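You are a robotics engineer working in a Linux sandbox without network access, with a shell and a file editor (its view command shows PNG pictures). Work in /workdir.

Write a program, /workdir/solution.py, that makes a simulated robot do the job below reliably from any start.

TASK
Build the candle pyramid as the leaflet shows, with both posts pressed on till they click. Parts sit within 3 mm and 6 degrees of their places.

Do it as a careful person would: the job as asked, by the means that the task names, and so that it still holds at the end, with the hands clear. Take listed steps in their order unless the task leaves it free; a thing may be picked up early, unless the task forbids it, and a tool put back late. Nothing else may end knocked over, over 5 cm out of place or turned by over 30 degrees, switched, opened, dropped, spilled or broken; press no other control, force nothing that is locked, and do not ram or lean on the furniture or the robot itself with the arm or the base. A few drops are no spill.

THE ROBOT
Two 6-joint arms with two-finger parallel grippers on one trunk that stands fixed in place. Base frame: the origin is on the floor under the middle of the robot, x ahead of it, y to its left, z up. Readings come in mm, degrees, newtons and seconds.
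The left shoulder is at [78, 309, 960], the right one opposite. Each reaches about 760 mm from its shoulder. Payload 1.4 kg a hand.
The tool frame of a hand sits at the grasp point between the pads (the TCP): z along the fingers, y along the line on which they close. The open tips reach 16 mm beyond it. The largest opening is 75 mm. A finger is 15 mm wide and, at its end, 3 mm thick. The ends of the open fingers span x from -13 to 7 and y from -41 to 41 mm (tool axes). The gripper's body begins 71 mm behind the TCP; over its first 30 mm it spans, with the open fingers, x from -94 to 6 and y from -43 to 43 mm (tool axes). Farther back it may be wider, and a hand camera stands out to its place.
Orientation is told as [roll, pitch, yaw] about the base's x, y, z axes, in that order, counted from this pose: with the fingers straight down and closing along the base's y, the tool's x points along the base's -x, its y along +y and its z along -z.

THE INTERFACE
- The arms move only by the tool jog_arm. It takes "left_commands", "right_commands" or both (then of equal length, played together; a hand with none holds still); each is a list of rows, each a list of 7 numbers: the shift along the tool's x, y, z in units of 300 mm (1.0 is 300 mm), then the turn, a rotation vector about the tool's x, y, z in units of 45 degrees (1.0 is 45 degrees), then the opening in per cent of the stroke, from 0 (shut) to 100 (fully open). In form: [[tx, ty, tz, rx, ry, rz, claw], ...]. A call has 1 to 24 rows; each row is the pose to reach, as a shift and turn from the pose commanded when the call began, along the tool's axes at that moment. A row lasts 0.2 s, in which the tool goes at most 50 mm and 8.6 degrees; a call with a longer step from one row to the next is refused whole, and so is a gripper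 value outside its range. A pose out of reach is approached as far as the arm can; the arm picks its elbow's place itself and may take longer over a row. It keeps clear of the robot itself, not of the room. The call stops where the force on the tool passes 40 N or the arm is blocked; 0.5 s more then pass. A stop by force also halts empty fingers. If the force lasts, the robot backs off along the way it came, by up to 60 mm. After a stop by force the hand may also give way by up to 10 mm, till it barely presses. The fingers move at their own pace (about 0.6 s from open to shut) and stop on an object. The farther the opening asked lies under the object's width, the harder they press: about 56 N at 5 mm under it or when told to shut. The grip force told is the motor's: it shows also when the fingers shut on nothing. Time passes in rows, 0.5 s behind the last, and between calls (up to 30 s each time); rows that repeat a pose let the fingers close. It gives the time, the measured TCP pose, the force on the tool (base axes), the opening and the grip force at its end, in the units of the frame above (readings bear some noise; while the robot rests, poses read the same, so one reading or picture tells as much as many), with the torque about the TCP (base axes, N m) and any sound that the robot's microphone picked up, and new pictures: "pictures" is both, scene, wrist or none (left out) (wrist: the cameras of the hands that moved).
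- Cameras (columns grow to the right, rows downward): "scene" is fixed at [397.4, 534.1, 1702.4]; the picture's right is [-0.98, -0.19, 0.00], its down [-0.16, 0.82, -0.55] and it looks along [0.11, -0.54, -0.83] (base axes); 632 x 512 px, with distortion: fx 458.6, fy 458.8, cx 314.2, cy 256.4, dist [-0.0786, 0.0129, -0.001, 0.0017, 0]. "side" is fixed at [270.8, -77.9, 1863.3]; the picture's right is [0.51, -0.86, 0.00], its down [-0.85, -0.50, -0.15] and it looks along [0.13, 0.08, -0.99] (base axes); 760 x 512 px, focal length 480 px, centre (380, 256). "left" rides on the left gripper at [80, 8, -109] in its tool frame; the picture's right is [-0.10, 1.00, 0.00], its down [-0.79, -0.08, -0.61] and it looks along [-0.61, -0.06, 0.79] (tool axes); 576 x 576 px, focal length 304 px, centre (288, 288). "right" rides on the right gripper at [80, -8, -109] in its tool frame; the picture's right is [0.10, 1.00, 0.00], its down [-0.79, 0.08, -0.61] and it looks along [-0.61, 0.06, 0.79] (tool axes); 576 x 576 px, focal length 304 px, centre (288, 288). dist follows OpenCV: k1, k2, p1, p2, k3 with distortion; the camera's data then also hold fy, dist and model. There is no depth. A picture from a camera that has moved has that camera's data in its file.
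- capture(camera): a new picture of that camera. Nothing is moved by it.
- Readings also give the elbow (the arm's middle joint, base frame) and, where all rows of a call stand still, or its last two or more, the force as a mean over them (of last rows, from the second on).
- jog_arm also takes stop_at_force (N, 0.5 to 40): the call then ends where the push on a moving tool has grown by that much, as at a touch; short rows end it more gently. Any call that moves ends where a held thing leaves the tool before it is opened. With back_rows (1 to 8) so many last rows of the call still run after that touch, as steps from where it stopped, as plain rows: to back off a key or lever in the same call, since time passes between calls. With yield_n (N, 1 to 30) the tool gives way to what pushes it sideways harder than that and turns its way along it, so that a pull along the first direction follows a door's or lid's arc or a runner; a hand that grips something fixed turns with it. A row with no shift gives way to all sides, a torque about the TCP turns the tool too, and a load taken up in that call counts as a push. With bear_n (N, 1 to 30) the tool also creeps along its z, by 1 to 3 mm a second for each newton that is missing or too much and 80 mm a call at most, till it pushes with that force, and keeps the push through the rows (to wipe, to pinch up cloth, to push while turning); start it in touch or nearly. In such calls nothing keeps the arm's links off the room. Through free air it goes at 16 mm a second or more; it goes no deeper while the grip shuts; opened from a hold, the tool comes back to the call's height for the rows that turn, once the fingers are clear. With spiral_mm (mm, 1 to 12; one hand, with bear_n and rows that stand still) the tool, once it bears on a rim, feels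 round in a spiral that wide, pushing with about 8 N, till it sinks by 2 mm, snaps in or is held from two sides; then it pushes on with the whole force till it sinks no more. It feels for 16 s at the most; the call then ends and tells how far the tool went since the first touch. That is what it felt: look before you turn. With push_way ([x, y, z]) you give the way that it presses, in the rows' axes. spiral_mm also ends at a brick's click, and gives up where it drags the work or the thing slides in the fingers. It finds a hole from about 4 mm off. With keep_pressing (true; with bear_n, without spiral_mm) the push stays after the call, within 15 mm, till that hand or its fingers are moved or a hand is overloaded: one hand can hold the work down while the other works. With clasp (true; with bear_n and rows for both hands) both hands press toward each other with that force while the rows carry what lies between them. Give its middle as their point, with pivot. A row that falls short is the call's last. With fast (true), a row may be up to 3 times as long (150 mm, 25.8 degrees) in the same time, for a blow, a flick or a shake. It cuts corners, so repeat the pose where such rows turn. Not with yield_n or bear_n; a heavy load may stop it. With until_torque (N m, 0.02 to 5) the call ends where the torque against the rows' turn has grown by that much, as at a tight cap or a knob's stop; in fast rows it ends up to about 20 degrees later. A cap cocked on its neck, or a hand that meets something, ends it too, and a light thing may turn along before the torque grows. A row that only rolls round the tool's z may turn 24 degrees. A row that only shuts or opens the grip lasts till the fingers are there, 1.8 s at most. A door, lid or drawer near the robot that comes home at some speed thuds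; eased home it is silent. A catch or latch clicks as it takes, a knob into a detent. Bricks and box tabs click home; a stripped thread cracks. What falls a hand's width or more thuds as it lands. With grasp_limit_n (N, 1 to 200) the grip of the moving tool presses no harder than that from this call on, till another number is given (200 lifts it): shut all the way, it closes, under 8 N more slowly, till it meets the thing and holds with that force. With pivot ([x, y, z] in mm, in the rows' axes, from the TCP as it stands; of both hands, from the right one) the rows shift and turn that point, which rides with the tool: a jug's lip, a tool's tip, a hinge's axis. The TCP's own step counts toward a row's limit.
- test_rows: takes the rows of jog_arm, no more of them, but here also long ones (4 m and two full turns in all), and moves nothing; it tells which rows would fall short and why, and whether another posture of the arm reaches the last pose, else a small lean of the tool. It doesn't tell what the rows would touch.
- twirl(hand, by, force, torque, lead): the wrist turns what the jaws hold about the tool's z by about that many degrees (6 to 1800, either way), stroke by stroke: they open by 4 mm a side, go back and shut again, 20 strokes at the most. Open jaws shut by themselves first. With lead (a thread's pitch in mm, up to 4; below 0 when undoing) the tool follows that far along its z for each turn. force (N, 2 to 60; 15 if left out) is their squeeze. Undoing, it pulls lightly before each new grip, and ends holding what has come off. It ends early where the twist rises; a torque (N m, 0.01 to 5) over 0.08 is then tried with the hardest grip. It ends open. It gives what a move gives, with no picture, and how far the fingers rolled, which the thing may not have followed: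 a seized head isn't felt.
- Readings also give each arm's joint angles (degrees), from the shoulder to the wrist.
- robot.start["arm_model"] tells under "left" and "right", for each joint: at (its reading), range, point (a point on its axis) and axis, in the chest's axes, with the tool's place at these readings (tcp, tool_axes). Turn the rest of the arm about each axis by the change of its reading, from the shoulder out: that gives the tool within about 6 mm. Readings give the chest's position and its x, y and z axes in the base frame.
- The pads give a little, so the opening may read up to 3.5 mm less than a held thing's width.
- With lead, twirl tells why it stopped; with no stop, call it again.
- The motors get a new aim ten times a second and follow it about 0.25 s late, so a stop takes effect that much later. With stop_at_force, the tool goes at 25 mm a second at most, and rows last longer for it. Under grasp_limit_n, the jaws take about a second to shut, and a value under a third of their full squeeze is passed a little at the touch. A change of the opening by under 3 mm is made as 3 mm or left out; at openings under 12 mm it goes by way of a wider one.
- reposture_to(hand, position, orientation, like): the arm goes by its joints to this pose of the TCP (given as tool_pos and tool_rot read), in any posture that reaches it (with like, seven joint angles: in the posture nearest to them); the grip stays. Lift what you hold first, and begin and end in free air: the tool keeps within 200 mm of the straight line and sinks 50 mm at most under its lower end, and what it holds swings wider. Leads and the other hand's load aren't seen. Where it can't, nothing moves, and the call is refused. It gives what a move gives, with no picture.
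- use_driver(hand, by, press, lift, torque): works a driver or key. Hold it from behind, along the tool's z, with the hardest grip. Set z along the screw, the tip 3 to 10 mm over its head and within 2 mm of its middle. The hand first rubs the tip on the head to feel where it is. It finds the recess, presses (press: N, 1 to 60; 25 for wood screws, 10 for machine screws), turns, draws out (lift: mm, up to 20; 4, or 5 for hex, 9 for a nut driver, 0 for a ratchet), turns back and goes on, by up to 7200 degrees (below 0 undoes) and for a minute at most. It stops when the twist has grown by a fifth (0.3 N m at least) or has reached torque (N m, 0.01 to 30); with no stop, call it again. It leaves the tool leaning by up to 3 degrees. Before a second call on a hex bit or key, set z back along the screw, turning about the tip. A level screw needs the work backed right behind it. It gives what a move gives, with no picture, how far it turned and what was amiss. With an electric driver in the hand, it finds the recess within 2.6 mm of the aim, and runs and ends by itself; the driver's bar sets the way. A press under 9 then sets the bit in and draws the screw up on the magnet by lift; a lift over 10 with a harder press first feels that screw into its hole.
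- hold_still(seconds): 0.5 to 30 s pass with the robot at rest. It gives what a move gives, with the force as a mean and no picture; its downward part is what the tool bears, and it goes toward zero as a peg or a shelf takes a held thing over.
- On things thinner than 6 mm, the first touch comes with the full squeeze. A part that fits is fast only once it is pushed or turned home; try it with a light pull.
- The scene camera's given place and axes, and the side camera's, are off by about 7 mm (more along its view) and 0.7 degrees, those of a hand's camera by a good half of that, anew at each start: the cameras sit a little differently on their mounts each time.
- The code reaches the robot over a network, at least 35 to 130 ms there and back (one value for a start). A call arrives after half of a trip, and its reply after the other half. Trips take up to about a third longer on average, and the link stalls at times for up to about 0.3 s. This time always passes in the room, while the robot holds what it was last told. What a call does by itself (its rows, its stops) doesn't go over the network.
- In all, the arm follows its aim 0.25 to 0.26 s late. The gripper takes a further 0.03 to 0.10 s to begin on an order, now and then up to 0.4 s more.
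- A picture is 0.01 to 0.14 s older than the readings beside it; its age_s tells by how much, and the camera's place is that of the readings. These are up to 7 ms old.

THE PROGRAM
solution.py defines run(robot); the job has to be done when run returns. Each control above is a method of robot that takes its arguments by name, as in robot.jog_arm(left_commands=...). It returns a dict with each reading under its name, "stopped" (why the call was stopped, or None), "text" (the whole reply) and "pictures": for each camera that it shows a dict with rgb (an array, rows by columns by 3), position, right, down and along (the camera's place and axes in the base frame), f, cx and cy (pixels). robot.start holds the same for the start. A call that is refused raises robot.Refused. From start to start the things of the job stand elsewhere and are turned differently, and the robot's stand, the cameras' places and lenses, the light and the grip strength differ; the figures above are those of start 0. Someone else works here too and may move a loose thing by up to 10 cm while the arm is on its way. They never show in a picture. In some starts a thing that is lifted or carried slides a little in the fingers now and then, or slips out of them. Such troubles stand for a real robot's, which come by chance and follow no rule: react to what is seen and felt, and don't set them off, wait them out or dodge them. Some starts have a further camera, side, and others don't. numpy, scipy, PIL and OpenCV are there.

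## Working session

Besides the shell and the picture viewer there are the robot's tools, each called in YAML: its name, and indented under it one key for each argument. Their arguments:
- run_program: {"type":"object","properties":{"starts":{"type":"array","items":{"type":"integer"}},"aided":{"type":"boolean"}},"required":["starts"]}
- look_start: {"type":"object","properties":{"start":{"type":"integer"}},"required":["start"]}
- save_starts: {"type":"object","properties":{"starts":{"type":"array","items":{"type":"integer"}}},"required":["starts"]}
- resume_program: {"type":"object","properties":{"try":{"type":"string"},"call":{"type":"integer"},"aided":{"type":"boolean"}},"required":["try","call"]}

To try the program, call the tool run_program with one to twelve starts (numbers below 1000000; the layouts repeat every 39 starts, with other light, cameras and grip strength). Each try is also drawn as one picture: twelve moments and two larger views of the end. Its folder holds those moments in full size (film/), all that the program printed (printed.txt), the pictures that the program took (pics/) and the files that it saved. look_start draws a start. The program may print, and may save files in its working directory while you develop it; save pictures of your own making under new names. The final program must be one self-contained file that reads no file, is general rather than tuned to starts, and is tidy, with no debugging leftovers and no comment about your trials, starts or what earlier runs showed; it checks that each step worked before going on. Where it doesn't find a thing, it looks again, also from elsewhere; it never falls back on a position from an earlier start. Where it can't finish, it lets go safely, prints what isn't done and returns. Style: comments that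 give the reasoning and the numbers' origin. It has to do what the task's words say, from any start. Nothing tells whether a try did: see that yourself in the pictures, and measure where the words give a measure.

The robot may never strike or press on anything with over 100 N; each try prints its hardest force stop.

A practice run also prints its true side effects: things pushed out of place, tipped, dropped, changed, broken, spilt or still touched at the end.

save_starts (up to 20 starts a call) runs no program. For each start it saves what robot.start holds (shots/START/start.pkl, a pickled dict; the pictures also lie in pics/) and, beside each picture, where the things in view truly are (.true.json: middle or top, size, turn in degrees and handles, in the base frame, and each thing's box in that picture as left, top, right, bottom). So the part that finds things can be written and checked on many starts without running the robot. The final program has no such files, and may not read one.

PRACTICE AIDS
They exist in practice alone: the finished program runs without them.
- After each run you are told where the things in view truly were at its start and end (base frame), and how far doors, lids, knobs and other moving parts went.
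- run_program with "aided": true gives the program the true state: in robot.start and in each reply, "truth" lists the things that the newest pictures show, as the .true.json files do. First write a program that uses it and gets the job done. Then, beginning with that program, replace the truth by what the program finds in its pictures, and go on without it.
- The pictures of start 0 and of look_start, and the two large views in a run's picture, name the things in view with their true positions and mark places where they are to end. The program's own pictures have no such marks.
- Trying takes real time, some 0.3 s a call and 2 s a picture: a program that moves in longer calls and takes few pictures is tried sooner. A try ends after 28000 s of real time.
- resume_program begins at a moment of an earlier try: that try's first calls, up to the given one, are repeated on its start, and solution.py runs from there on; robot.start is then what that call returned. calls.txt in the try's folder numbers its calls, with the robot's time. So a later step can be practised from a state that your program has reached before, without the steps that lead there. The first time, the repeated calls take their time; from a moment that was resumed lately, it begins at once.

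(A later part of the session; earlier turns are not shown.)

```bash
cd /workdir && cat src/70_plan.py src/80_job.py
```

```text
# --------------------------------------------------------------------------------------------
# Planning: which arm holds a thing how, and where it is put down on the way
# --------------------------------------------------------------------------------------------

# Per kind: the height of the grip on the axis, how far toward the fingertips that point lies, the
# thickness there, and a cost for the less secure grips.
GRIPS = {CUP: [(21, 10, 19.2, 0), (24, 10.5, 19.2, 0.3), (12, 8, 34, 1), (12, 11, 34, 1.5)],
         TURNTABLE: [(29, 7, 17.6, 0)],
         SINGER: [(20, 8, 18.2, 0), (25, 9, 17.8, 0.3), (23, 12, 18, 0.6)],
         CANDLE: [(50, 7, 14, 0), (52, 12, 14, 1)],
         POST: [(130, 4, 19.8, 0), (105, 4, 19.8, 0.4), (130, 11, 19.8, 1)],
         BAR: [(8, 10, 24, 0), (10, 10, 24, 0.2), (12, 10, 24, 0.5)],
         SPINDLE: [(160, 10, 13.6, 0), (160, 12, 13.6, 0.6)],
         FAN: [(28, 9, 17.2, 0), (30.5, 10, 17.2, 0.3)]}
GAP = 6  # the least room between an open finger and the thing
HOVER = 20  # between the fingertips and a thing's top, or a thing and its seat, at the first look
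EXTRA_MOVE = 5  # the cost of putting a thing down and taking it anew


class Holds:
    """The ways to hold a kind. A hold fixes the tool to the thing, but for a spin about the thing's
    axis, which is chosen anew at each place. pads is the point of the tool that meets the thing."""

    def __init__(self, kind):
        pitches = range(-148, 149, 4) if len(kind.rests) > 1 else range(-40, 61, 4)
        holds = [(height, 0, beyond, width, cost, 0, 0, pitch)
                 for height, beyond, width, cost in GRIPS[kind] for pitch in pitches]
        if kind is BAR:
            # Across its width, at some offset along it. Far from the arms that is out of reach; then
            # the fingertips' lower corners pinch its bush, which can be done from any side.
            holds = [(*hold[:4], hold[4] + (offset / 60) ** 2, offset, 90, hold[7])
                     for hold in holds for offset in range(-60, 61, 20)]
            holds += [(16, 4, 14.5, 14.6, 2.5, 0, yaw, pitch)
                      for yaw in range(0, 180, 12) for pitch in range(24, 53, 4)]
        height, aside, beyond, width, cost, offset, yaw, pitch = np.transpose(holds)
        pads = shift(aside, 0, beyond)
        tools = shift(0, offset, height) @ turn("z", yaw) @ turn("y", -pitch) @ FINGERS_DOWN @ inv(pads)
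        thing, fits = Thing(kind, np.eye(4)), aside > 0
        for number, (tool, thickness) in enumerate(zip(tools, width)):
            hand = np.concatenate(hand_spheres(thickness + 4))
            fits[number] |= (thing.distance(carry(tool, hand[:, :3])) - hand[:, 3]).min() > 0.7
        self.tools, self.pads, self.widths, self.costs = tools[fits], pads[fits, :3, 3], width[fits], cost[fits]
        self.spins = turn("z", np.arange(0, 360, 180 if kind is BAR else 12))


HOLDS = {kind: Holds(kind) for kind in GRIPS}


def levelled(pose):
    """A round thing's pose, spun about its axis so that its y axis is level."""
    return shift(*pose[:3, 3]) @ turn("z", bearing(pose[:, 2])) @ turn("y", lean(pose))


def rise_over(thing, pose, tools):
    """How far above its grip the hand waits, so that the fingertips are over the thing's top."""
    top = carry(pose, thing.kind.skin)[:, 2].max()
    return np.maximum(top - tools[..., 2, 3], 5) + 12 + HOVER


def efforts(bench, arm, thing, pose, depth=None, only=slice(None)):
    """Per hold, the cost of having it on a thing at a pose, and the tool pose that goes with it.
    depth is how far the thing is to be lowered into a seat; None means that it is to be taken."""
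    holds = HOLDS[thing.kind]
    tools = (pose if thing.kind.period else levelled(pose)) @ holds.spins @ holds.tools[only, None]
    widths = np.broadcast_to(holds.widths[only, None], tools.shape[:2]) + 2 * GAP
    rises = np.maximum(rise_over(thing, pose, tools), (depth or 0) + HOVER)
    q, allowed = arm.angles(tools)
    high, reached = arm.angles(shift(z=rises) @ tools)
    allowed &= reached & (tools[..., 2, 2] < -0.17)
    # Near its joints' limits, and with the elbow nearly straight, an arm is hard to steer.
    slack = np.min([q - LOWEST, HIGHEST - q, high - LOWEST, HIGHEST - high], 0) / (8, 8, 25, 8, 20, 12)
    costs = 2 * (np.maximum(1 - slack, 0) ** 2).sum(-1) + ((q[..., 4] - 90) / 70) ** 2 + (q[..., 5] / 130) ** 2
    costs += ((lean(tools @ FINGERS_DOWN) - 10) / 40) ** 2
    for failed in bench.failed:  # after a failure, rather try from another side
        costs += 2.5 * np.exp(-(norm((tools - failed) * (2, 2, 2, 1 / 30), axis=(2, 3)) ** 2))
    costs[~allowed] = np.inf
    for postures in (q, (q + high) / 2, high):
        for width in np.unique(widths):
            pick = np.isfinite(costs) & (widths == width)
            if pick.any():
                things, ground = bench.clearance(arm, postures[pick], width, thing)
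                costs[pick] += np.where((things < 2.5) | (ground < 0.5), np.inf, 3 * np.maximum(
                    1 - things / 14, 0) ** 2 + np.maximum(1 - ground / 4, 0) ** 2)
    best = np.arange(len(costs)), costs.argmin(1)
    return costs[best], tools[best]


def stops(bench, thing, rests):
    """Poses in which a thing could be put down: on bare, flat ground, well spread, near the robot."""
    needed = thing.kind.radius + 12 if rests == thing.kind.rests[:1] else thing.extent() + 12
    places = GROUND[::4, ::4][bench.room[::4, ::4] > needed] * (1, 1, 0)
    places[:, 2] = bench.floor[cell(places)]
    room = np.min([other.distance(places + (0, 0, height)) for other in bench.things if other is not thing
                   for height in (5, 20)], 0) - thing.kind.radius
    merits = np.minimum(room, 60) - norm(abs(places[:, :2]) - (350, 200), axis=1) / 8
    poses = []
    while len(poses) < 150 and (room > 15).any():
        place = places[np.where(room > 15, merits, -np.inf).argmax()]
        room[norm(places - place, axis=1) < 45 + 12 * len(rests)] = 0
        for tilt, rise in rests:
            for yaw in range(0, 360, 45) if tilt else range(0, 180, 30) if thing.kind is BAR else [0]:
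                pose = turn("z", yaw) @ turn("y", tilt)
                poses.append(shift(*place + (0, 0, rise) - carry(pose, (0, 0, thing.kind.height / 2)) * (1, 1, 0)) @ pose)
    return poses


def plan(bench, things, goal, depth):
    """The first move of the cheapest way to get one of some like things to a goal pose, as (thing,
    arm, hold, stop). stop is None if the move ends at the goal; stops are tried if that is poor."""
    def both(thing, pose, depth):
        return np.array([efforts(bench, arm, thing, pose, depth)[0] for arm in bench.arms]
                        ) + HOLDS[thing.kind].costs / 2
    end = both(things[0], goal, depth)
    # A thing that is still in a hand goes on from there.
    starts = [(arm.load, np.where(np.outer([each is arm for each in bench.arms],
                                           np.arange(end.shape[1]) == arm.hold), 0, np.inf))
              for arm in bench.arms if arm.load]
    thing, start = min(starts or [(thing, both(thing, thing.pose, None)) for thing in things],
                       key=lambda pair: (pair[1] + np.minimum(end, 7)).min())
    poses, tables = [None], [end]
    for rests in ([], thing.kind.rests[:thing.kind is not SPINDLE], thing.kind.rests[1:2]):
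        for pose in stops(bench, thing, rests) if rests else []:
            poses.append(pose)
            tables.append(both(thing, pose, 0))
        onward = np.r_[0, np.full(len(poses) - 1, np.inf)]
        for _ in range(3):
            arriving = (tables + onward[:, None, None]).min(0)
            onward[1:] = EXTRA_MOVE + (tables + arriving).min((1, 2))[1:]
        totals = start + tables + onward[:, None, None]
        if totals.min() < (20 if len(poses) > 1 or thing.kind is SPINDLE else 8):
            break
    trace("plan", thing.kind.name, thing.middle(), lean(thing.pose), totals.min())
    if not np.isfinite(totals.min()):
        raise Hitch(f"no arm can bring a {thing.kind.name} to its place")
    stop, side, hold = np.unravel_index(totals.argmin(), totals.shape)
    return thing, bench.arms[side], hold, poses[stop]


# --------------------------------------------------------------------------------------------
# Handling the parts
# --------------------------------------------------------------------------------------------

# The leaflet's steps: each part, what it sits on, where on that, and how deep it goes in.
STEPS = [(CUP, BASE, [(*ring, 22) for ring in RINGS], 8),
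         (TURNTABLE, BASE, [(0, 0, 28)], 14),
         (SINGER, TURNTABLE, [(*peg, 6.6) for peg in SINGER_PEGS], 9),
         (CANDLE, CUP, [(0, 0, 13)], 14),
         (POST, BASE, [(*peg, 22) for peg in POST_PEGS], 14),
         (BAR, BASE, [(0, 0, 172.3)], 19.7),
         (SPINDLE, BASE, [(0, 0, 47.5)], 143),
         (FAN, SPINDLE, [(0, 0, 165.5)], 15)]
HUB_DEPTH = 20  # the last part of the spindle's way, inside the turntable's hub
FLEX = 0.5  # mm per newton by which a pushing hand reads lower than it is
SQUEEZE = {CANDLE: 18, POST: 200}  # newtons; wax is soft, and a post is pressed on by friction
PRESSES = (8, 14, 20, 25, 30, 33, 33)  # newtons; the task tells of 5 to about 25 for a push fit


def agreement(things):
    """The last fit's score for several things together."""
    return sum(thing.score * thing.seen for thing in things) / (sum(t.seen for t in things) + 10)


class Handler(Bench):
    """Takes things, keeps track of them and lets them go."""

    def locate(self, arm, thing, across):
        """Fits a loose thing to a new close picture, in which it may be so many mm off."""
        pictures, trial, others = [self.look(arm)], copy(thing), self.besides(thing)
        if across > 3:
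            snap(pictures, trial, others, 6)
        fit(pictures, [trial], [resting(trial, across, 1.2, 0.5 if lean(trial.pose) < 4 else 4)],
            others)
        trace("  locate", trial.middle() - thing.middle(), trial.score)
        if trial.score < 0.33:
            raise Hitch(f"the {thing.kind.name} is not where it was")
        thing.pose = trial.pose

    def open_around(self, arm, thing, tool, width):
        """Opens the fingers wider than the least gap as long as the neighbours stay as far off."""
        q = arm.angles(tool)[0][None]
        spares = [spare for spare in (9, 13)
                  if self.clearance(arm, q, width + 2 * spare, thing)[0][0] > spare - 3]
        arm.set_width(width + 2 * max([GAP, *spares]))

    def lift(self, arm, least):
        """Rises straight up, and farther than least while the hand or its load is hemmed in."""
        tools = shift(z=least + np.arange(0, 151, 30)) @ arm.tool
        q, allowed = arm.angles(tools)
        arm.slide(tools[np.where(allowed, np.minimum(self.free(arm, q), 5), -np.inf).argmax()])

    def take(self, arm, thing, hold):
        holds = HOLDS[thing.kind]
        width, point = holds.widths[hold], holds.pads[hold]
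        self.aimed = tool = efforts(self, arm, thing, thing.pose, only=[hold])[1][0]
        relative, rise = inv(thing.pose) @ tool, rise_over(thing, thing.pose, tool)
        self.open_around(arm, thing, tool, width)
        self.travel(arm, arm.angles(shift(z=rise) @ tool)[0])
        self.locate(arm, thing, 5)
        arm.wind_up(thing.pose @ relative, 2, PLUMB)
        arm.descend(thing.pose @ relative, point, 2)
        self.locate(arm, thing, 2)
        arm.descend(thing.pose @ relative, point)
        trace("  at", gap(arm.tool, thing.pose @ relative, carry(arm.tool, point)))
        opening = arm.width
        arm.squeeze(SQUEEZE.get(thing.kind, 35))
        trace("  width", arm.width, width)
        if not width - 5.5 < arm.width < width + 2:  # the pads give by up to 3.5 mm
            arm.set_width(opening)
            raise Hitch(f"the fingers missed the {thing.kind.name}")
        # The pads centre the thing and square it up.
        grip = inv(arm.tool) @ thing.pose
        middle = carry(grip @ relative, point)
        across = (0, 1, 0) - grip[1, 2] * grip[:3, 2]
        if thing.kind is BAR and not point[0]:
            across = grip[:3, 0] * np.sign(grip[1, 0])
        squaring = np.r_[0, -middle[1], 0, np.degrees(np.cross(across, (0, 1, 0)))]
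        arm.load, arm.hold, arm.grip = thing, hold, nudged(grip, squaring, middle)
        self.lift(arm, rise)

    def release(self, arm):
        """Lets go and rises clear."""
        arm.relax()
        thing = arm.load
        thing.pose, arm.load = arm.tool @ arm.grip, None
        self.open_around(arm, thing, arm.tool, HOLDS[thing.kind].widths[arm.hold])
        self.lift(arm, rise_over(thing, thing.pose, arm.tool))

    def in_hand(self, arm):
        """The mover for a held thing: it may slide along the pads and swing between them."""
        return [arm.load], arm.tool @ shift(z=8), (2.5, 0.5, 2.5, 1, 5, 1)

    def follow_load(self, arm, pictures):
        """Fits a held thing anew. If it has slid far, other swings and slides are tried."""
        thing, pads = arm.load, arm.tool @ shift(z=8)
        start, best = inv(pads) @ thing.pose, (0, thing.pose)
        for swing, drop in product((0, -8, 8, -18, 18), (0, 6, -6, 12)):
            thing.pose = pads @ turn("y", swing) @ start @ shift(z=-drop)
            fit(pictures, [thing], [self.in_hand(arm)], self.things, (4, 3, 2, 1.5, 1, 1))
            best = max(best, (thing.score, thing.pose), key=lambda pair: pair[0])
            if not swing and not drop and thing.score > 0.45:
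                break
        thing.score, thing.pose = best
        arm.grip = inv(arm.tool) @ thing.pose

    def riders(self, host):
        """A thing and all that is built on it."""
        return [host] + [rider for thing in self.things if thing.host is host
                         for rider in self.riders(thing)]

    def move(self, host, pose):
        change = pose @ inv(host.pose)
        for thing in self.riders(host):
            thing.pose = change @ thing.pose

    def find_turn(self, pictures, turntable):
        """The turntable spins at a touch; this tries all its turns, favouring the last known."""
        start = turntable.pose

        def merit(yaw):
            self.move(turntable, start @ turn("z", yaw))
            return sum(snap(pictures, thing, self.things, 0) for thing in self.riders(turntable))
        yaws = np.arange(-60, 60, 3)
        merits = [merit(yaw) + 0.015 * (yaw == 0) for yaw in yaws]
        trace("  turn", yaws[np.argmax(merits)], max(merits) - merits[20], max(merits) - np.median(merits))
        merit(yaws[np.argmax(merits)])

    def track(self, pictures, host, arm=None):
        """Fits the pyramid, the part that is built on and what an arm holds to pictures from both
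        hands. All ends up relative to the first camera, so the arms' own errors drop out."""
        def movers():
            return [(self.built(), self.base.pose, (3, 3, 2, 0.4, 0.4, 1.5))] + [
                ([each], each.pose, (2, 2, 2, 0.3, 0.3, 0.3)) for each in pictures[1:]]
        frame = [thing for thing in self.built() if thing.kind in (BASE, POST, BAR) or thing is host]
        start = self.base.pose
        for reach in (5, 12):
            fit(pictures, frame, movers(), self.things, (*range(reach, 3, -2), 3, 2))
            if agreement(frame) > 0.33:
                break
            self.move(self.base, start)
        else:
            raise Hitch("the pyramid is not where it was")
        if host.kind is TURNTABLE:
            self.find_turn(pictures, host)
        held = [arm.load] if arm else []
        if arm:
            self.follow_load(arm, pictures)
        plays = [(self.riders(host), host.pose, (0.6, 0.6, 0.5, 0.7, 0.7, 4))]
        fit(pictures, frame + held, movers() + plays * (host is not self.base)
            + [self.in_hand(arm) for _ in held], self.things, (3, 2, 1.5, 1, 1))
        trace("  track", agreement(frame), *[x for t in held for x in (t.score, gap(arm.tool @ arm.grip, t.pose, t.pose[:3, 3]))])
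        if arm:
            arm.grip = inv(arm.tool) @ arm.load.pose

    def over(self, arm, pose, depth):
        """Carries the load to above a pose. Returns its spin about the pose's axis."""
        thing = arm.load
        (cost,), (self.aimed,) = efforts(self, arm, thing, pose, depth, [arm.hold])
        if not np.isfinite(cost):
            raise Hitch(f"the {thing.kind.name}'s place is blocked")
        spin = turn("z", bearing((inv(pose) @ self.aimed @ arm.grip)[:, 1]) - 90)
        if thing.kind is BAR:
            spin = turn("z", 180 * (spin[0, 0] < 0))
        self.travel(arm, arm.before(shift(z=depth + 4) @ self.aimed, 3.2))
        return spin

    def put_down(self, arm, pose):
        """Sets the load on the ground and finds how it has come to rest."""
        thing = arm.load
        pose = pose @ self.over(arm, pose, 0)
        self.follow_load(arm, [self.look(arm)])
        point = carry(arm.grip, (0, 0, 0 if lean(pose) < 5 else thing.kind.height / 2))
        goal = shift(z=-2) @ pose @ inv(arm.grip)
        arm.wind_up(goal, 2, PLUMB)
        for stages in (2, 1):
            arm.descend(goal, point, stages)
        self.release(arm)
        self.locate(arm, thing, 5)

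    def place(self, host, place):
        """A seat's pose. It is upright and turned like the base, whatever its host's turn."""
        return shift(*carry(host.pose, place) - self.base.pose[:3, 3]) @ self.base.pose


class Insertion:
    """Puts an arm's load into its seat while the other hand's camera watches from the side.
    Heights are those of the load over its seat."""

    def __init__(self, bench, arm, host, place):
        self.bench, self.arm, self.watcher = bench, arm, bench.other(arm)
        self.thing, self.host, self.place = arm.load, host, place
        self.steering = TURNING if self.thing.kind is BAR else STEERING
        self.spin = np.eye(4)

    def goal(self, height):
        seat = self.bench.place(self.host, self.place)
        return seat @ shift(z=height) @ self.spin @ inv(self.arm.grip)

    def foot(self):
        return self.arm.grip[:3, 3]

    def miss(self, height):
        return gap(self.goal(height), self.arm.tool, carry(self.arm.tool, self.foot()))

    def pictures(self):
        return [self.bench.look(self.arm), self.bench.look(self.watcher)]

    def look(self):
        self.bench.track(self.pictures(), self.host, self.arm)
        trace("  look", self.miss(0))
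        if self.thing.score < 0.25:
            raise Hitch(f"the {self.thing.kind.name} is not to be seen in the hand")

    def approach(self, depth):
        bench, arm, seat = self.bench, self.arm, self.bench.place(self.host, self.place)
        self.spin = bench.over(arm, seat, depth)
        mouth = carry(seat, np.r_[circle(13, 8, depth + 2), circle(16, 8, depth + 20)])
        bench.best_view(self.watcher, mouth, (220, 260, 310, 370), (arm.tool @ arm.mount)[:3, 3],
                        arm.angles(self.goal(0))[0])
        self.look()

    def enter(self, depth):
        """One try at the seat's mouth. Returns whether the foot has gone in."""
        arm, inside = self.arm, max(depth - 20, 0)
        arm.wind_up(self.goal(depth + 1), 3.2, self.steering)
        for stages in (3, 2):
            arm.descend(self.goal(depth + 1), self.foot(), stages, self.steering)
            self.look()
        arm.descend(self.goal(depth + 1), self.foot(), 1, self.steering)
        trace("  mouth", self.miss(depth))
        if self.miss(depth)[2] > 4:
            arm.descend(self.goal(depth), self.foot(), 1, self.steering)
            trace("  mouth", self.miss(depth))
        # The wrist rests while the foot enters, so that a chamfer can steer it.
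        arm.descend(self.goal(depth - 6), self.foot(), 1, SHOULDER)
        trace("  sunk", self.miss(depth))
        for newtons in (0, 2, 4, 6):
            if self.miss(inside)[2] + FLEX * newtons < 1.5 or norm(self.miss(0)[:2]) > 5:
                break
            arm.descend(self.goal(inside - 2), self.foot(), 1, self.steering, newtons)
            trace("  again", self.miss(depth))
        arm.relax()
        trace("  relaxed", self.miss(depth))
        return self.miss(depth)[2] < -4 and norm(self.miss(0)[:2]) < 5

    def thread(self):
        """Lowers the spindle through the bush. Returns whether its foot has gone into the hub."""
        for height in (HUB_DEPTH + 25, HUB_DEPTH + 12, 0):
            self.arm.slide(self.goal(height))
            self.look()
        return self.miss(0)[2] < HUB_DEPTH - 8

    def press(self):
        """Pushes a post down, harder each time. Returns whether it has clicked."""
        for newtons in PRESSES:
            if "snap" not in self.arm.sounds:
                self.arm.press(self.foot(), newtons)
                trace("  press", newtons, self.miss(0), self.arm.sounds, self.arm.strain(self.foot(), newtons))
        return "snap" in self.arm.sounds

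    def run(self, depth):
        kind, self.arm.sounds = self.thing.kind, ""
        self.approach(depth)
        for _ in range(6):
            if self.enter(depth):
                break
            self.bench.lift(self.arm, 15)
        else:
            raise Hitch(f"the {kind.name} does not go in")
        if kind is SPINDLE and not any(self.thread() for _ in range(4)):
            raise Hitch("the spindle does not find the turntable's hub")
        if kind is POST and not self.press():
            raise Hitch("the post does not click")
        self.bench.release(self.arm)
```

```bash
cd /workdir && cat src/90_run.py dev/rec.py dev/build.py
```

```text
# --------------------------------------------------------------------------------------------
# The job
# --------------------------------------------------------------------------------------------

PATIENCE = 14  # moves and setbacks in a row without a further part built in


class Builder(Handler):
    def vacancies(self):
        """The seats still to fill, in the leaflet's order, and within a step the far ones first."""
        for kind, host_kind, places, depth in STEPS:
            filled = [(thing.host, thing.seat) for thing in self.things if thing.kind is kind]
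            seats = [(host, place) for host in self.built() if host.kind is host_kind
                     for place in places if (host, place) not in filled]
            for seat in sorted(seats, key=lambda seat: -self.place(*seat)[0, 3]):
                yield kind, *seat, depth

    def sits(self, pictures, thing):
        """Whether pictures show a part in its seat; None if they show too little of it."""
        seat = self.place(thing.host, thing.seat)
        trials = [Thing(thing.kind, pose) for pose in (
            thing.pose, seat @ turn("z", bearing((inv(seat) @ thing.pose)[:, 0])))]
        for trial in trials:
            fit(pictures, [trial], [([trial], trial.pose, (3, 3, 3, 5, 5, 5))], self.besides(thing))
        best = max(trials, key=lambda trial: trial.score)
        offset = inv(seat) @ best.pose
        trace("  sits", thing.kind.name, offset[:3, 3], lean(offset), best.score, best.seen)
        if best.seen < 60:
            return None
        # The seats leave about a mm of play, so a part as low as this can only be in its seat.
        if best.score > 0.25 and norm(offset[:3, 3] / (4.5, 4.5, 3)) < 1 and lean(offset) < 7:
            thing.pose = seat @ turn("z", bearing(offset[:, 0]) if thing.kind is TURNTABLE else 0)
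            return True
        thing.pose = best.pose
        return False

    def verify(self, pictures, thing):
        """Makes sure that a part sits, with close looks if the pictures at hand leave a doubt."""
        if not self.sits(pictures, thing):
            for arm in self.arms:
                self.park(arm)
            pictures = self.inspect(thing.middle())
            self.track(pictures, thing.host)
            if self.sits(pictures, thing) is False:
                for rider in self.riders(thing):
                    rider.host = rider.seat = self.handled = None
                raise Hitch(f"the {thing.kind.name} is not in its seat")

    def review(self):
        """Checks the whole pyramid from both sides."""
        pictures = []
        for arm in self.arms:
            self.park(self.other(arm))
            self.best_view(arm, carry(self.base.pose, circle(60, 12, 70)), (280, 330, 380),
                           pictures[0].pose[:3, 3] if pictures else None)
            pictures.append(self.look(arm))
        self.track(pictures, next(thing for thing in self.things if thing.kind is TURNTABLE))
        for thing in self.built()[1:]:
            self.verify(pictures, thing)

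    def advance(self, kind, host, place, depth):
        """Makes the next move toward filling a seat."""
        self.handled = None
        if not self.loose(kind):
            raise Hitch(f"a {kind.name} is missing")
        self.handled, arm, hold, stop = plan(self, self.loose(kind), self.place(host, place), depth)
        trace(" ", arm.side, "tilt", lean(HOLDS[kind].tools[hold] @ FINGERS_DOWN), "stop" * (stop is not None))
        thing = self.handled
        self.park(self.other(arm))
        if not arm.load:
            self.take(arm, thing, hold)
        if stop is not None:
            self.put_down(arm, stop)
            return
        insertion = Insertion(self, arm, host, place)
        insertion.run(depth)
        thing.host, thing.seat = host, place
        pictures = insertion.pictures()
        self.track(pictures, host)
        self.verify(pictures, thing)

    def withdraw(self):
        """Takes both hands up and away from whatever they may be touching."""
        for arm in self.arms:
            with suppress(Hitch):
                if arm.width < 2:  # shut on nothing
                    arm.load = None
                    arm.set_width(STROKE / 2)
                arm.relax()
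                if self.free(arm, arm.q[None])[0] < MARGIN:
                    self.lift(arm, 35)

    def find_base(self, pictures):
        """Finds the base, and with it all that is built on it, wherever it has been moved."""
        with suppress(Hitch):
            return self.track(nearest(pictures, self.base.middle(), []), self.base)
        seen = max((sight_base(picture) for picture in pictures), key=lambda thing: thing.score)
        if seen.score < 0.3:
            raise Hitch("the pyramid's base is not to be seen")
        turned = (bearing((inv(self.base.pose) @ seen.pose)[:, 0]) + 90) % 180 - 90
        self.move(self.base, shift(*(seen.pose - self.base.pose)[:2, 3]) @ self.base.pose
                  @ turn("z", turned))
        self.track(nearest(pictures, self.base.middle(), []), self.base)

    def take_stock(self):
        """Looks over the table again, and searches for all that is no longer where it was."""
        self.unknown = TRAY + SPINDLE.height - 5
        pictures = self.tour()
        self.find_base(pictures)
        for thing in [thing for kind in PARTS for thing in self.loose(kind)]:
            if all(thing is not arm.load for arm in self.arms):
                trial, others = copy(thing), self.besides(thing)
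                refine(nearest(pictures, thing.middle(), others), trial, others)
                trace("  stock", thing.kind.name, trial.middle() - thing.middle(), trial.score, trial.seen)
                if thing is self.handled or trial.score < 0.35 and trial.seen > 40:
                    self.things.remove(thing)
        self.find_parts(pictures, 1)
        # What is still missing may have fallen among the parts that are built in.
        for place in carry(self.base.pose, circle(80, 4, 30)):
            if any(map(self.missing, PARTS)):
                pictures += self.inspect(place)
                self.find_parts(pictures, 1)

    def build(self):
        best, idle = 0, 0
        while idle < PATIENCE:
            try:
                seat = next(self.vacancies(), None)
                checkpoint(self, seat)
                if not seat:
                    return self.review()
                self.advance(*seat)
            except Hitch as hitch:
                print(f"Looking again, as {hitch}.")
                trace("HITCH", hitch)
                self.failed.append(self.aimed)
                self.withdraw()
                with suppress(Hitch):
                    self.take_stock()
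                self.unknown = 0
            best, idle = max(best, len(self.built())), (idle + 1) * (len(self.built()) <= best)
        raise Hitch("one step failed again and again")

    def leave(self):
        """Puts down what a hand still holds, and takes both arms away."""
        self.withdraw()
        for arm in sorted(self.arms, key=lambda arm: bool(arm.load)):
            for rest in arm.load.kind.rests if arm.load else []:
                with suppress(Hitch):
                    if arm.load:
                        self.put_down(arm, min(stops(self, arm.load, [rest]), key=lambda pose: efforts(
                            self, arm, arm.load, pose, 0, [arm.hold])[0][0]))
            with suppress(Hitch):
                self.park(arm)


def run(robot):
    builder = Builder(robot)
    try:
        builder.survey()
        builder.build()
        print("The candle pyramid is built.")
    except Hitch as hitch:
        done = [thing.kind for thing in builder.things if thing.host]
        print(f"Giving up, as {hitch}. Not built in:", ", ".join(
            f"{PARTS[kind] - done.count(kind)} x {kind.name}"
            for kind, *_ in STEPS if done.count(kind) < PARTS[kind]) or "nothing")
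    builder.leave()


# ---- dev harness: record every call and reply ----
import pickle as _pickle, traceback as _tb, time as _time, zlib as _zlib, base64 as _b64
class _Rec:
    def __init__(s, robot):
        s._r = robot; s.start = robot.start; s.Refused = robot.Refused; s.log = [('start', {}, s._pack(robot.start))]
    def _pack(s, r):
        r = dict(r, real=_time.time(), cpu=_time.process_time())
        if r.get('pictures'):
            r['pictures'] = {k: dict(v, rgb=None if 'log' in vars(s) else cv2.imencode('.png', v['rgb'])[1]) for k, v in r['pictures'].items() if k in ('left', 'right')}
        return r
    def __getattr__(s, name):
        f = getattr(s._r, name)
        def call(**kw):
            try: r = f(**kw)
            except s.Refused as e:
                s.log.append((name, kw, dict(refused=str(e)))); raise
            s.log.append((name, kw, s._pack(r))); return r
        return call
_run = run
EXTRA, TRACE, STATES, _R = [], [], {}, []
def judge(T):
    N = lambda n: [t for t in T if t['name'] == n]
    if not N('pyramid base'): return 'no base in truth'
    b = N('pyramid base')[0]; B = shift(*b['centre'][:2], 740) @ turn('z', b['yaw'] + 90); tt = N('turntable')
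    seats = {'brass candle cup': [(*r, 35.5) for r in RINGS], 'pyramid candle': [(*r, 71.5) for r in RINGS], 'turntable': [(0, 0, 48)],
             'turned post': [(*p, 107) for p in POST_PEGS], 'cross bar': [(0, 0, 181)], 'spindle': [(0, 0, 138)], 'fan wheel': [(0, 0, 232)], 'carol singer': [0] * 3}
    out = []; worst = 0
    for n, S in seats.items():
        if len(N(n)) < len(S): out.append('%d %s unseen' % (len(S) - len(N(n)), n))
        for t in N(n):
            p = carry(inv(B), t['centre'])
            e = np.hypot(np.hypot(*p[:2]) - 33, p[2] - 61) if n == 'carol singer' else norm(np.array(S) - p, axis=1).min()
            if e > 3 or t['tilt'] > 5: out.append('BAD %s off %.0f tilt %d' % (n, e, t['tilt']))
            else: worst = max(worst, e)
    return 'worst %.1f ' % worst + '; '.join(out)
def run(robot):
    np.set_printoptions(precision=1, suppress=True, linewidth=200)
    r = _Rec(robot); t = _time.time(); c = _time.process_time(); _R[:] = [r]; r.t0 = t
    try: _run(r)
    except Exception: print(_tb.format_exc()[-400:]); TRACE.append(_tb.format_exc())
    finally:
        if 'truth' in robot.start:
            try: trace('JUDGE', judge(r.capture(camera='scene')['truth'])); print(TRACE[-1])
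            except Exception: print(_tb.format_exc()[-300:])
        _pickle.dump(r.log, open('log.pkl', 'wb')); _pickle.dump(STATES, open('states.pkl', 'wb')); open('trace.txt', 'w').write('\n'.join(TRACE) + '\n')
        print('calls', len(r.log), 'pics', sum(n == 'capture' for n, _, _ in r.log), 'real %.0f cpu %.0f' % (_time.time() - t, _time.process_time() - c))

def _fmt(x):
    if isinstance(x, (float, np.floating)): return '%.2f' % x
    if isinstance(x, np.ndarray) and x.dtype.kind == 'f': return '[' + ' '.join('%.1f' % v for v in x.ravel()) + ']'
    if isinstance(x, (list, tuple)): return '(' + ' '.join(map(_fmt, x)) + ')'
    return str(x)
def trace(*a):
    TRACE.append('%d ' % (len(_R[0].log) - 1 if _R else 0) + ' '.join(map(_fmt, a)))
def load_state(robot, blob):
    S = _pickle.loads(_zlib.decompress(_b64.b85decode(blob) if isinstance(blob, str) else blob))
    b = Builder.__new__(Builder); b.robot = robot; b.floor, b.room = S['floor'].astype(float), S['room'].astype(float)
    kinds = {(k.name, k.height): k for k in [BASE, *PARTS, *HOLDERS.values()]}
    b.things = [Thing(kinds.get(t[:2]) or next(k for k in kinds.values() if k.name == t[0]), t[2]) for t in S['things']]; b.base = b.things[0]
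    for t, r in zip(b.things, S['things']): t.score, t.host, t.seat = r[3], None if r[4] is None else b.things[r[4]], r[5]
    b.arms = []
    for d, l in zip(S['arms'], S['loads']):
        a = Arm.__new__(Arm); a.sounds = ''; vars(a).update(d); a.robot = robot; a.load = None if l is None else b.things[l]; b.arms.append(a)
    b.call0 = S['call']; b.unknown, b.tours, b.handled, b.aimed, b.failed = 0, 1, None, np.eye(4), []
    for k, v in S.get('more', {}).items(): setattr(b, k, v)
    return b
def checkpoint(b, seat):
    idx = {id(t): i for i, t in enumerate(b.things)}; n = len(b.robot.log) - 1
    trace('==', seat and seat[0].name, 'call', n + getattr(b, 'call0', 0))
    late = _R and 't0' in vars(_R[0]) and (_time.time() - _R[0].t0 > LIMIT[0] or sum('HITCH' in t for t in TRACE) > LIMIT[1])
    STATES[n] = _zlib.compress(_pickle.dumps(dict(arms=[{k: v for k, v in vars(a).items() if k not in ('robot', 'load')} for a in b.arms],
        loads=[idx.get(id(a.load)) for a in b.arms], floor=b.floor.astype(np.int16), room=np.minimum(b.room, 250).astype(np.uint8), call=n + getattr(b, 'call0', 0),
        things=[(t.kind.name, t.kind.height, t.pose, t.score, idx.get(id(t.host)), t.seat) for t in b.things],
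        more={k: v for k, v in vars(b).items() if k not in ('robot', 'arms', 'things', 'base', 'floor', 'room', 'handled', 'call0')})))
    if late: raise TimeoutError('dev limit')
LIMIT = globals().get('LIMIT', (2000, 5))
"""build.py dev [exp/file.py] [RUN:CALL] | final | lib: concatenates src/*.py (+ experiment + recorder) into solution.py"""
import sys,glob,os,re
os.chdir('/workdir')
src=''.join(open(f).read() for f in sorted(glob.glob('src/*.py')))
open('dev/sol.py','w').write(src+open('dev/rec.py').read())
a=sys.argv[1:]
if a==['lib']: sys.exit()
if a!=['final']:
    for f in [f for f in a if ':' in f]:
        import pickle,zlib,base64
        run,n=f.split(':');d=glob.glob('runs/'+run+'*')[0];S=pickle.load(open(d+'/states.pkl','rb'))[int(n)]
        src+='\nSTATE = '+repr(base64.b85encode(S).decode())+'\n';print('resume',d,'at call',pickle.loads(zlib.decompress(S))['call'])
        src=src.replace('builder = Builder(robot)','builder = load_state(robot, STATE)').replace('        builder.survey()\n','')
    src+=''.join('\n'+open(f).read() for f in a if f.endswith('.py'))+open('dev/rec.py').read()
else: src=re.sub(r'(?m)^ *(trace|checkpoint)\(.*\n','',src).rstrip()+'\n'
open('solution.py','w').write(src)
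print(len(src.split('\n')),'lines')
```

```bash
cd /workdir && ls -la --time-style=full-iso start0 | head -5 && ls -la --time-style=full-iso runs | head -50; df -h . | tail -1; free -m
```

```text
total 12
drwxr-xr-x  3 agent agent 4096 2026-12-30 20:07:27.561622033 +0000 .
drwxr-xr-x 10 agent agent 4096 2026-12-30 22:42:43.435956587 +0000 ..
drwxr-xr-x  2 agent agent 4096 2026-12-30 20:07:27.565356611 +0000 pics
total 192
drwxr-xr-x 48 agent agent 4096 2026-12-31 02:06:40.631433802 +0000 .
drwxr-xr-x 10 agent agent 4096 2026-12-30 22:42:43.435956587 +0000 ..
drwxr-xr-x  3 agent agent 4096 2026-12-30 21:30:18.184142221 +0000 003_start5
drwxr-xr-x  4 agent agent 4096 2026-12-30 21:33:34.680133826 +0000 004_start5
drwxr-xr-x  4 agent agent 4096 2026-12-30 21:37:05.060124839 +0000 005_start0
drwxr-xr-x  4 agent agent 4096 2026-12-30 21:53:44.452082144 +0000 006_start13
drwxr-xr-x  4 agent agent 4096 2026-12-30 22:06:47.664048684 +0000 007_start6
drwxr-xr-x  4 agent agent 4096 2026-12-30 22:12:17.908034576 +0000 008_start0
drwxr-xr-x  4 agent agent 4096 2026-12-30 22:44:54.755950977 +0000 009_start0
drwxr-xr-x  4 agent agent 4096 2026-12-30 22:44:59.767950763 +0000 009_start6
drwxr-xr-x  4 agent agent 4096 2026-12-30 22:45:03.415950607 +0000 009_start9
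drwxr-xr-x  4 agent agent 4096 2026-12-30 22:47:48.723943545 +0000 010_start0
drwxr-xr-x  4 agent agent 4096 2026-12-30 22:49:23.963939476 +0000 011_start1
drwxr-xr-x  4 agent agent 4096 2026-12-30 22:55:17.487924373 +0000 012_start2
drwxr-xr-x  4 agent agent 4096 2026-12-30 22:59:17.727914110 +0000 013_start2
drwxr-xr-x  4 agent agent 4096 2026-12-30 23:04:10.075901621 +0000 015_start39
drwxr-xr-x  4 agent agent 4096 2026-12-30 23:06:43.435895069 +0000 016_start40
drwxr-xr-x  4 agent agent 4096 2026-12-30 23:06:48.207894865 +0000 016_start41
drwxr-xr-x  4 agent agent 4096 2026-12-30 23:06:22.355895970 +0000 016_start49
drwxr-xr-x  4 agent agent 4096 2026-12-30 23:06:22.667895956 +0000 016_start52
drwxr-xr-x  4 agent agent 4096 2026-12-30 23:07:07.799894028 +0000 016_start55
drwxr-xr-x  4 agent agent 4096 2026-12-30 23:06:18.019896155 +0000 016_start57
drwxr-xr-x  4 agent agent 4096 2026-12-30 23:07:07.391894046 +0000 016_start61
drwxr-xr-x  4 agent agent 4096 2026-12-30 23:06:46.947894919 +0000 016_start64
drwxr-xr-x  4 agent agent 4096 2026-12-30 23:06:36.155895380 +0000 016_start75
drwxr-xr-x  4 agent agent 4096 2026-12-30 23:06:17.003896198 +0000 016_start76
drwxr-xr-x  4 agent agent 4096 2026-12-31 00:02:28.171752178 +0000 017_start0
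drwxr-xr-x  4 agent agent 4096 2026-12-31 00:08:52.755735749 +0000 018_start0
drwxr-xr-x  4 agent agent 4096 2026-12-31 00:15:53.227717786 +0000 019_start0
drwxr-xr-x  4 agent agent 4096 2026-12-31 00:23:30.795698238 +0000 020_start0
drwxr-xr-x  4 agent agent 4096 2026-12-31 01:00:43.367602860 +0000 021_start0
drwxr-xr-x  3 agent agent 4096 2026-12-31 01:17:37.231559547 +0000 022_start0
drwxr-xr-x  3 agent agent 4096 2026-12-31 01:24:01.571543127 +0000 023_start0
drwxr-xr-x  4 agent agent 4096 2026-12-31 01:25:55.227538272 +0000 024_start0
drwxr-xr-x  4 agent agent 4096 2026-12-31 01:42:27.747495870 +0000 025_start0
drwxr-xr-x  4 agent agent 4096 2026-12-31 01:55:21.431462818 +0000 026_start0
drwxr-xr-x  4 agent agent 4096 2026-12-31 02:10:57.927422810 +0000 027_start102
drwxr-xr-x  4 agent agent 4096 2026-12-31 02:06:56.147433139 +0000 027_start103
drwxr-xr-x  4 agent agent 4096 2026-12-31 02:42:06.899342965 +0000 027_start110
drwxr-xr-x  4 agent agent 4096 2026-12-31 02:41:16.295345127 +0000 027_start115
drwxr-xr-x  4 agent agent 4096 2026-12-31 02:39:36.259349401 +0000 027_start116
drwxr-xr-x  4 agent agent 4096 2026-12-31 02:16:48.931407814 +0000 027_start79
drwxr-xr-x  4 agent agent 4096 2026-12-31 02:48:52.595325634 +0000 027_start81
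drwxr-xr-x  4 agent agent 4096 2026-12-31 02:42:12.267342736 +0000 027_start84
drwxr-xr-x  4 agent agent 4096 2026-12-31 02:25:51.891384619 +0000 027_start86
drwxr-xr-x  4 agent agent 4096 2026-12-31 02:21:27.627395908 +0000 027_start89
drwxr-xr-x  4 agent agent 4096 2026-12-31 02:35:05.767360956 +0000 027_start94
drwxr-xr-x  4 agent agent 4096 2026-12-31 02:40:51.847346172 +0000 027_start97
/dev/vda        252G  3.9G   78G   5% /
               total        used        free      shared  buff/cache   available
Mem:            3984         353        3263          13         593        3631
Swap:              0           0           0
```

```bash
cd /workdir/dev && cat mock.py rp.py bank.py ed.py st.py r9.py g1.py; ls . ../exp ../shots | head -150
```

```text
"""Smoke test: perfect arms, pictures drawn from nothing (blank) -> exercises the error paths."""
import sys,pickle,zlib,time;sys.path.insert(0,'/workdir/dev')
import sol;from sol import *
from replay import Fake
class Mock:
    class Refused(Exception): pass
    def __init__(s): s.log=[0];s.b=None;s.q={}
    def jog_arm(s,left_commands=None,right_commands=None,**k):
        s.log.append(0);a=s.b.arms[left_commands is None];r=np.array((left_commands or right_commands)[-1])
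        T=links(a.sign,a.aim)[2];D=shift(*r[:3]*300);D[:3,:3]=Rotation.from_rotvec(r[3:6]*45,degrees=True).as_matrix();T=T@D
        aim=angles(a.sign,T)-BALANCE;q=s.q[a.side]=np.clip(s.q.get(a.side,a.q),aim-FRICTION,aim+FRICTION);T=links(a.sign,q)[2]
        e=Rotation.from_matrix((T@inv(FINGERS_DOWN))[:3,:3]).as_euler('xyz',degrees=True)
        return {'stopped':None,'text':'',a.side+'_tool_pos':T[:3,3],a.side+'_tool_rot':e,a.side+'_width':max(r[6]*.75,s.thick)}
    def capture(s,camera):
        s.log.append(0);a=s.b.arms[camera=='right'];C=links(a.sign,s.q.get(a.side,a.q))[2]@a.given_mount
        return {'pictures':{camera:dict(rgb=np.random.randint(100,104,(576,576,3)).astype(np.uint8),position=C[:3,3],right=C[:3,0],down=C[:3,1],along=C[:3,2],f=304,cx=288,cy=288)}}
def old(path):
    S=pickle.load(open(path,'rb'));R=Mock();R.thick=0;R.b=load_state(R,zlib.compress(pickle.dumps(S)));sol._R[:]=[R];return R.b
if __name__=='__main__':
    b=old('/workdir/runs/021_start0/post.pkl');sol.PATIENCE=2;t=time.time()
    try: b.build()
    except Hitch as h: print('H',h)
    b.leave();print('\n'.join(sol.TRACE[:12]),time.time()-t)
    # vision always agrees
    def fit(pictures,things,movers,others,*a):
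        for t in things: t.score,t.seen=.6,200
    sol.fit=fit;sol.snap=lambda *a:0.5;sol.TRACE.clear();sol.PATIENCE=3
    b=old('/workdir/runs/021_start0/cup.pkl');sq=Arm.squeeze;pr=Arm.press
    def squeeze(a,n): b.robot.thick=HOLDS[b.handled.kind].widths[0];sq(a,n);a.width=b.robot.thick=HOLDS[b.handled.kind].widths[H[0]]
    H=[0];tk=Handler.take
    def take(s,a,t,h): H[0]=h;tk(s,a,t,h)
    def press(a,*k): pr(a,*k);a.sounds='snap'
    Arm.squeeze=squeeze;Handler.take=take;Arm.press=press
    try: b.build()
    except Hitch as h: print('H',h)
    b.leave();print(len(b.built()),'\n'.join(x for x in sol.TRACE if 'HITCH' in x),time.time()-t)
    b=old('/workdir/runs/021_start0/singer.pkl');t=b.handled=b.loose(SINGER)[0];_,a,h,st=plan(b,[t],b.place(*next(b.vacancies())[1:3]),9);b.take(a,t,h);b.leave();print(a.load,t.pose.round(1))
"""rp(run, call, upto, cur=False): replays build() from the checkpoint at or before `call`; cur=True uses the current source."""
import os;os.environ['OPENBLAS_NUM_THREADS']='1'
from replay import *
import io,contextlib,zlib
_L={}
def log(run):
    if run not in _L: _L.clear();_L[run]=pickle.load(open(folder(run)+'/log.pkl','rb'))
    return _L[run]
def module(path):
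    M=types.ModuleType('m');sys.modules['m']=M;exec(compile(open(path).read(),path,'exec'),M.__dict__);M.FITS=[];return M
def offset(d):
    S=pickle.load(open(d+'/states.pkl','rb'));n=min(S,default=None);return 0 if n is None else pickle.loads(zlib.decompress(S[n]))['call']-n
_M={}
def rp(run,call,upto,cur=False,prep=None,callers=('track','locate','sits','follow_load'),go=True):
    d=folder(run);L=log(run);path='/workdir/dev/sol.py' if cur else d+'/solution.py'
    key=open(path).read()
    if key not in _M: _M[key]=module(path);_M[key].fit0=_M[key].fit
    M=_M[key];M.FITS=[];M.TRACE.clear();M.L=L;M.R=R=Fake(L,upto,d,offset(d));M._R[:]=[R];M.LIMIT=(1e9,99)
    def fit(pictures,things,movers,others,*a,**k):
        r=M.fit0(pictures,things,movers,others,*a,**k);c=sys._getframe(1).f_code.co_name
        if callers is None or c in callers: M.FITS.append((R.i,c,[copy.copy(p) for p in pictures],[copy.copy(t) for t in things],[copy.copy(t) for t in others if t not in things]))
        return r
    M.fit=fit
    if prep: prep(M)
    if call==0: M.B=M.Builder(R)
    else:
        S=pickle.load(open(d+'/states.pkl','rb'));n=max(k for k in S if k<=call);R.i=n;R.log=[0]*(n+1);M.B=M.load_state(R,S[n])
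    if go:
        try:
            with contextlib.redirect_stdout(io.StringIO()):
                if call==0: M.B.survey()
                M.B.build()
        except End as e: M.end=str(e)
    return M
def tiles(M,fits,size=240,pad=25,whole=False,tag=''):
    ims=[]
    for i,c,P,T,O in fits:
        for p in P:
            im=draw(M,p,T,O,None if whole else T[-1],size,pad);cv2.putText(im,f'{tag} {i} {c[:4]} {T[-1].score:.2f} n{T[-1].seen}',(3,14),0,.45,(255,255,255),1,cv2.LINE_AA);ims.append(im)
    return ims
"""Bank(run): pictures and truth of a recorded try, for the current source."""
import os;os.environ['OPENBLAS_NUM_THREADS']='1'
import sol;from sol import *
import pickle,glob,zlib,time
from replay import Fake,draw,folder
from data import sheet
from rp import offset
np.set_printoptions(precision=1,suppress=True,linewidth=200)
NAMES={'brass candle cup':CUP,'pyramid candle':CANDLE,'turntable':TURNTABLE,'carol singer':SINGER,'cross bar':BAR,'spindle':SPINDLE,'fan wheel':FAN,'turned post':POST}
class Bank:
    def __init__(s,run):
        s.d=folder(run);s.L=L=pickle.load(open(s.d+'/log.pkl','rb'));s.R=Fake(L,1e9,s.d,offset(s.d));s.S=pickle.load(open(s.d+'/states.pkl','rb'));s.B=s.state(min(s.S))
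        arms=[Arm(s.R,x) for x in('left','right')];s.Q={}
        for i,(n,k,r) in enumerate(L):
            for a in arms:
                if n=='jog_arm' and a.side+'_commands' in k and 'refused' not in r:
                    w=np.array(k[a.side+'_commands'][-1]);D=shift(*w[:3]*300);D[:3,:3]=Rotation.from_rotvec(w[3:6]*45,degrees=True).as_matrix()
                    a.aim=angles(a.sign,links(a.sign,a.aim)[2]@D);a.note(r,bool(r['stopped'] or 'out of reach' in r['text']))
                if n=='capture' and k['camera']==a.side: a.note_pose(camera_pose(r['pictures'][a.side])@inv(a.given_mount))
            s.Q[i]=[(a.q,a.width,a.aim) for a in arms]
        s.caps=[i for i,(n,k,r) in enumerate(L) if n=='capture' and k['camera']!='scene']
        tb=[t for i in range(len(L)) for t in L[i][2].get('truth',[]) if t['name']=='pyramid base'][0];y=tb['yaw']+90;y+=round((bearing(s.B.base.pose[:,0])-y)/180)*180
        s.G=s.B.base.pose@inv(shift(*tb['centre'][:2],740)@turn('z',y))
    def state(s,n): return load_state(s.R,s.S[max(k for k in s.S if k<=n)])
    def pose(s,i):
        for a,(q,w,aim) in zip(s.B.arms,s.Q[i]): a.q,a.width,a.aim=q,w,aim
    def pic(s,i):
        s.pose(i);s.R.i=i;side=s.L[i][1]['camera'];p=Picture(s.B.arms[side=='right'],s.R.un(s.L[i][2])['pictures'][side],s.B.arms);p.i=i;return p
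    def truth(s,i=0): return [(NAMES[t['name']],carry(s.G,t['centre']),t['yaw']+bearing(s.G[:,0]),t['tilt']) for t in s.L[i][2]['truth'] if t['name'] in NAMES]
def sub(f,a,b):
    f='/workdir/src/'+f if '/' not in f else f
    s=open(f).read();assert s.count(a)==1,(f,a[:80],s.count(a));open(f,'w').write(s.replace(a,b))
def fn(f,start,new,end=None):
    """replaces from the line beginning with `start` up to the next def/class of the same or lower indent"""
    import re
    f='/workdir/src/'+f if '/' not in f else f
    L=open(f).read().split('\n');i=[k for k,l in enumerate(L) if l.startswith(start)];assert len(i)==1,(start,i);i=i[0]
    ind=len(start)-len(start.lstrip());j=i+1
    while j<len(L) and not (L[j].strip() and len(L[j])-len(L[j].lstrip())<=ind): j+=1
    while L[j-1].strip()=='' : j-=1
    L[i:j]=new.rstrip('\n').split('\n') if new else []
    open(f,'w').write('\n'.join(L))
import sys,glob,re,numpy as np,collections
R=collections.defaultdict(list);V=lambda l:np.array(re.findall(r'\[(.*?)\]',l)[-1].split(),float)
for d in sorted(glob.glob(f'/workdir/runs/{sys.argv[1]}*/trace.txt')):
    s=d.split('start')[1].split('/')[0];kind=None;row=[];tries=0
    for l in open(d):
        w=l.split()
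        if len(w)<2: continue
        if w[1]=='==':
            if tries: row.append(f'{kind[:2]}{tries}')
            kind=w[2];tries=0
        if w[1]=='relaxed': tries+=1
        if w[1]=='HITCH': row.append('H')
        if w[1]=='turn' and w[2]!='0': R['turn'].append(f'{s}:{w[0]} {w[2]} {w[3]}')
        if w[1]=='track':
            R['frame'].append(float(w[2]))
            if len(w)>3:
                R['held '+kind].append(float(w[3]));v=V(l)
                if np.linalg.norm(v[:3])>4.5 or np.linalg.norm(v[3:])>6: R['slide'].append(f'{s}:{w[0]} {kind} {v[:3].round()} {np.linalg.norm(v[3:]):.0f}')
        if w[1]=='at': R['at'].append(np.linalg.norm(V(l)[:3]))
        if w[1]=='sits': v=V(l);R['sits xy'].append(np.linalg.norm(v[:2]));R['sits z'].append(v[2]);R['sits lean'].append(float(w[-3]));R['sits score '+w[2]].append(float(w[-2]))
        if w[1]=='press' and 'snap' in l: R['snap'].append(f'{s}:{w[2]}')
    print(s,*row)
for k,v in R.items(): print(k,len(v),'; '.join(v[:14]) if isinstance(v[0],str) else np.percentile(v,(0,5,50,95,100)).round(2))
from rp import *
ims=[]
for s,cs in [(84,[190,310,359,406]),(94,[82,156,260,389]),(116,[223,288]),(97,[162])]:
    for c in cs:
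        M=rp(f'027_start{s}',c,c);F=M.FITS[-2:] if c in(190,223,162,406) else M.FITS[-1:]
        ims+=tiles(M,F,tag=s,pad=40)
sheet(ims,5,'../v/x.png')
from bank import *
ims=[]
for st in (81,84,94,97,110,115,116):
    K=Bank(f'027_start{st}');P=[K.pic(i) for i in K.caps[:28]];C=candidates(P,CUP,GROUND);others=[t for t in K.B.things if t.kind is not CUP];o=[]
    for k,m,yaw,tilt in K.truth():
        if k is CUP:
            d=norm(C[:,:2]-m[:2],axis=1);j=d.argmin();t=recognise(P,CUP,C[j] if d[j]<15 else np.r_[m[:2],GROUND_LEVEL],others);N=nearest(P,m,others)
            o.append(f'[{tilt} rank {j} d{d[j]:.0f} sc {t.score:.2f} pl {plausible(N,t,others):.2f} lean {lean(t.pose):.0f}]')
            if tilt: ims+=[draw(sol,p,[t],others,t,130,12) for p in (N*4)[:4]]
    print(st,len(C),*o)
sheet(ims,12,'../v/x.png')
.:
a1.py
a2.py
a3.py
a4.py
a5.py
a6.py
b1.py
b10.py
b11.py
b2.py
b3.py
b4.pkl
b4.py
b5.py
b6.py
b7.py
b8.py
b9.py
bank.py
build.py
c1.py
c2.py
c3.py
c3a.txt
c3b.txt
c4.py
c5.py
c6.py
cal6.pkl
cal6x.pkl
cal_39.pkl
cal_40.pkl
cal_41.pkl
cal_49.pkl
cal_52.pkl
cal_55.pkl
cal_57.pkl
cal_61.pkl
cal_64.pkl
cal_75.pkl
cal_76.pkl
data.py
dims.py
ds.py
e1.py
ed.py
f1.py
f1a.txt
f1b.txt
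f2.py
f3.py
f4.py
fitdev.py
floor_39.pkl
floor_40.pkl
floor_41.pkl
floor_49.pkl
floor_52.pkl
floor_55.pkl
floor_57.pkl
floor_61.pkl
floor_64.pkl
floor_75.pkl
floor_76.pkl
g1.py
g2.py
g3.py
lay.py
lib0.py
lib1.py
mock.py
p1.py
r1.py
r2.py
r3.py
r4.py
r5.py
r6.py
r7.pkl
r7.py
r8.py
r9.py
rec.py
replay.py
rp.py
sol.py
src_ctx5
st.py
t1.py
t2.py
t3.py
t4.py
t5.py
t6.py
util.py
w1.py

../exp:
e1.py
e2.py
e3.py
e4.py
e5.py
e6.py
e7.py
e8.py

../shots:
0
1
10
11
12
13
14
15
16
17
18
19
2
20
21
22
23
24
25
26
27
28
29
3
30
31
32
33
34
35
36
37
38
39
4
5
6
7
8
9
```

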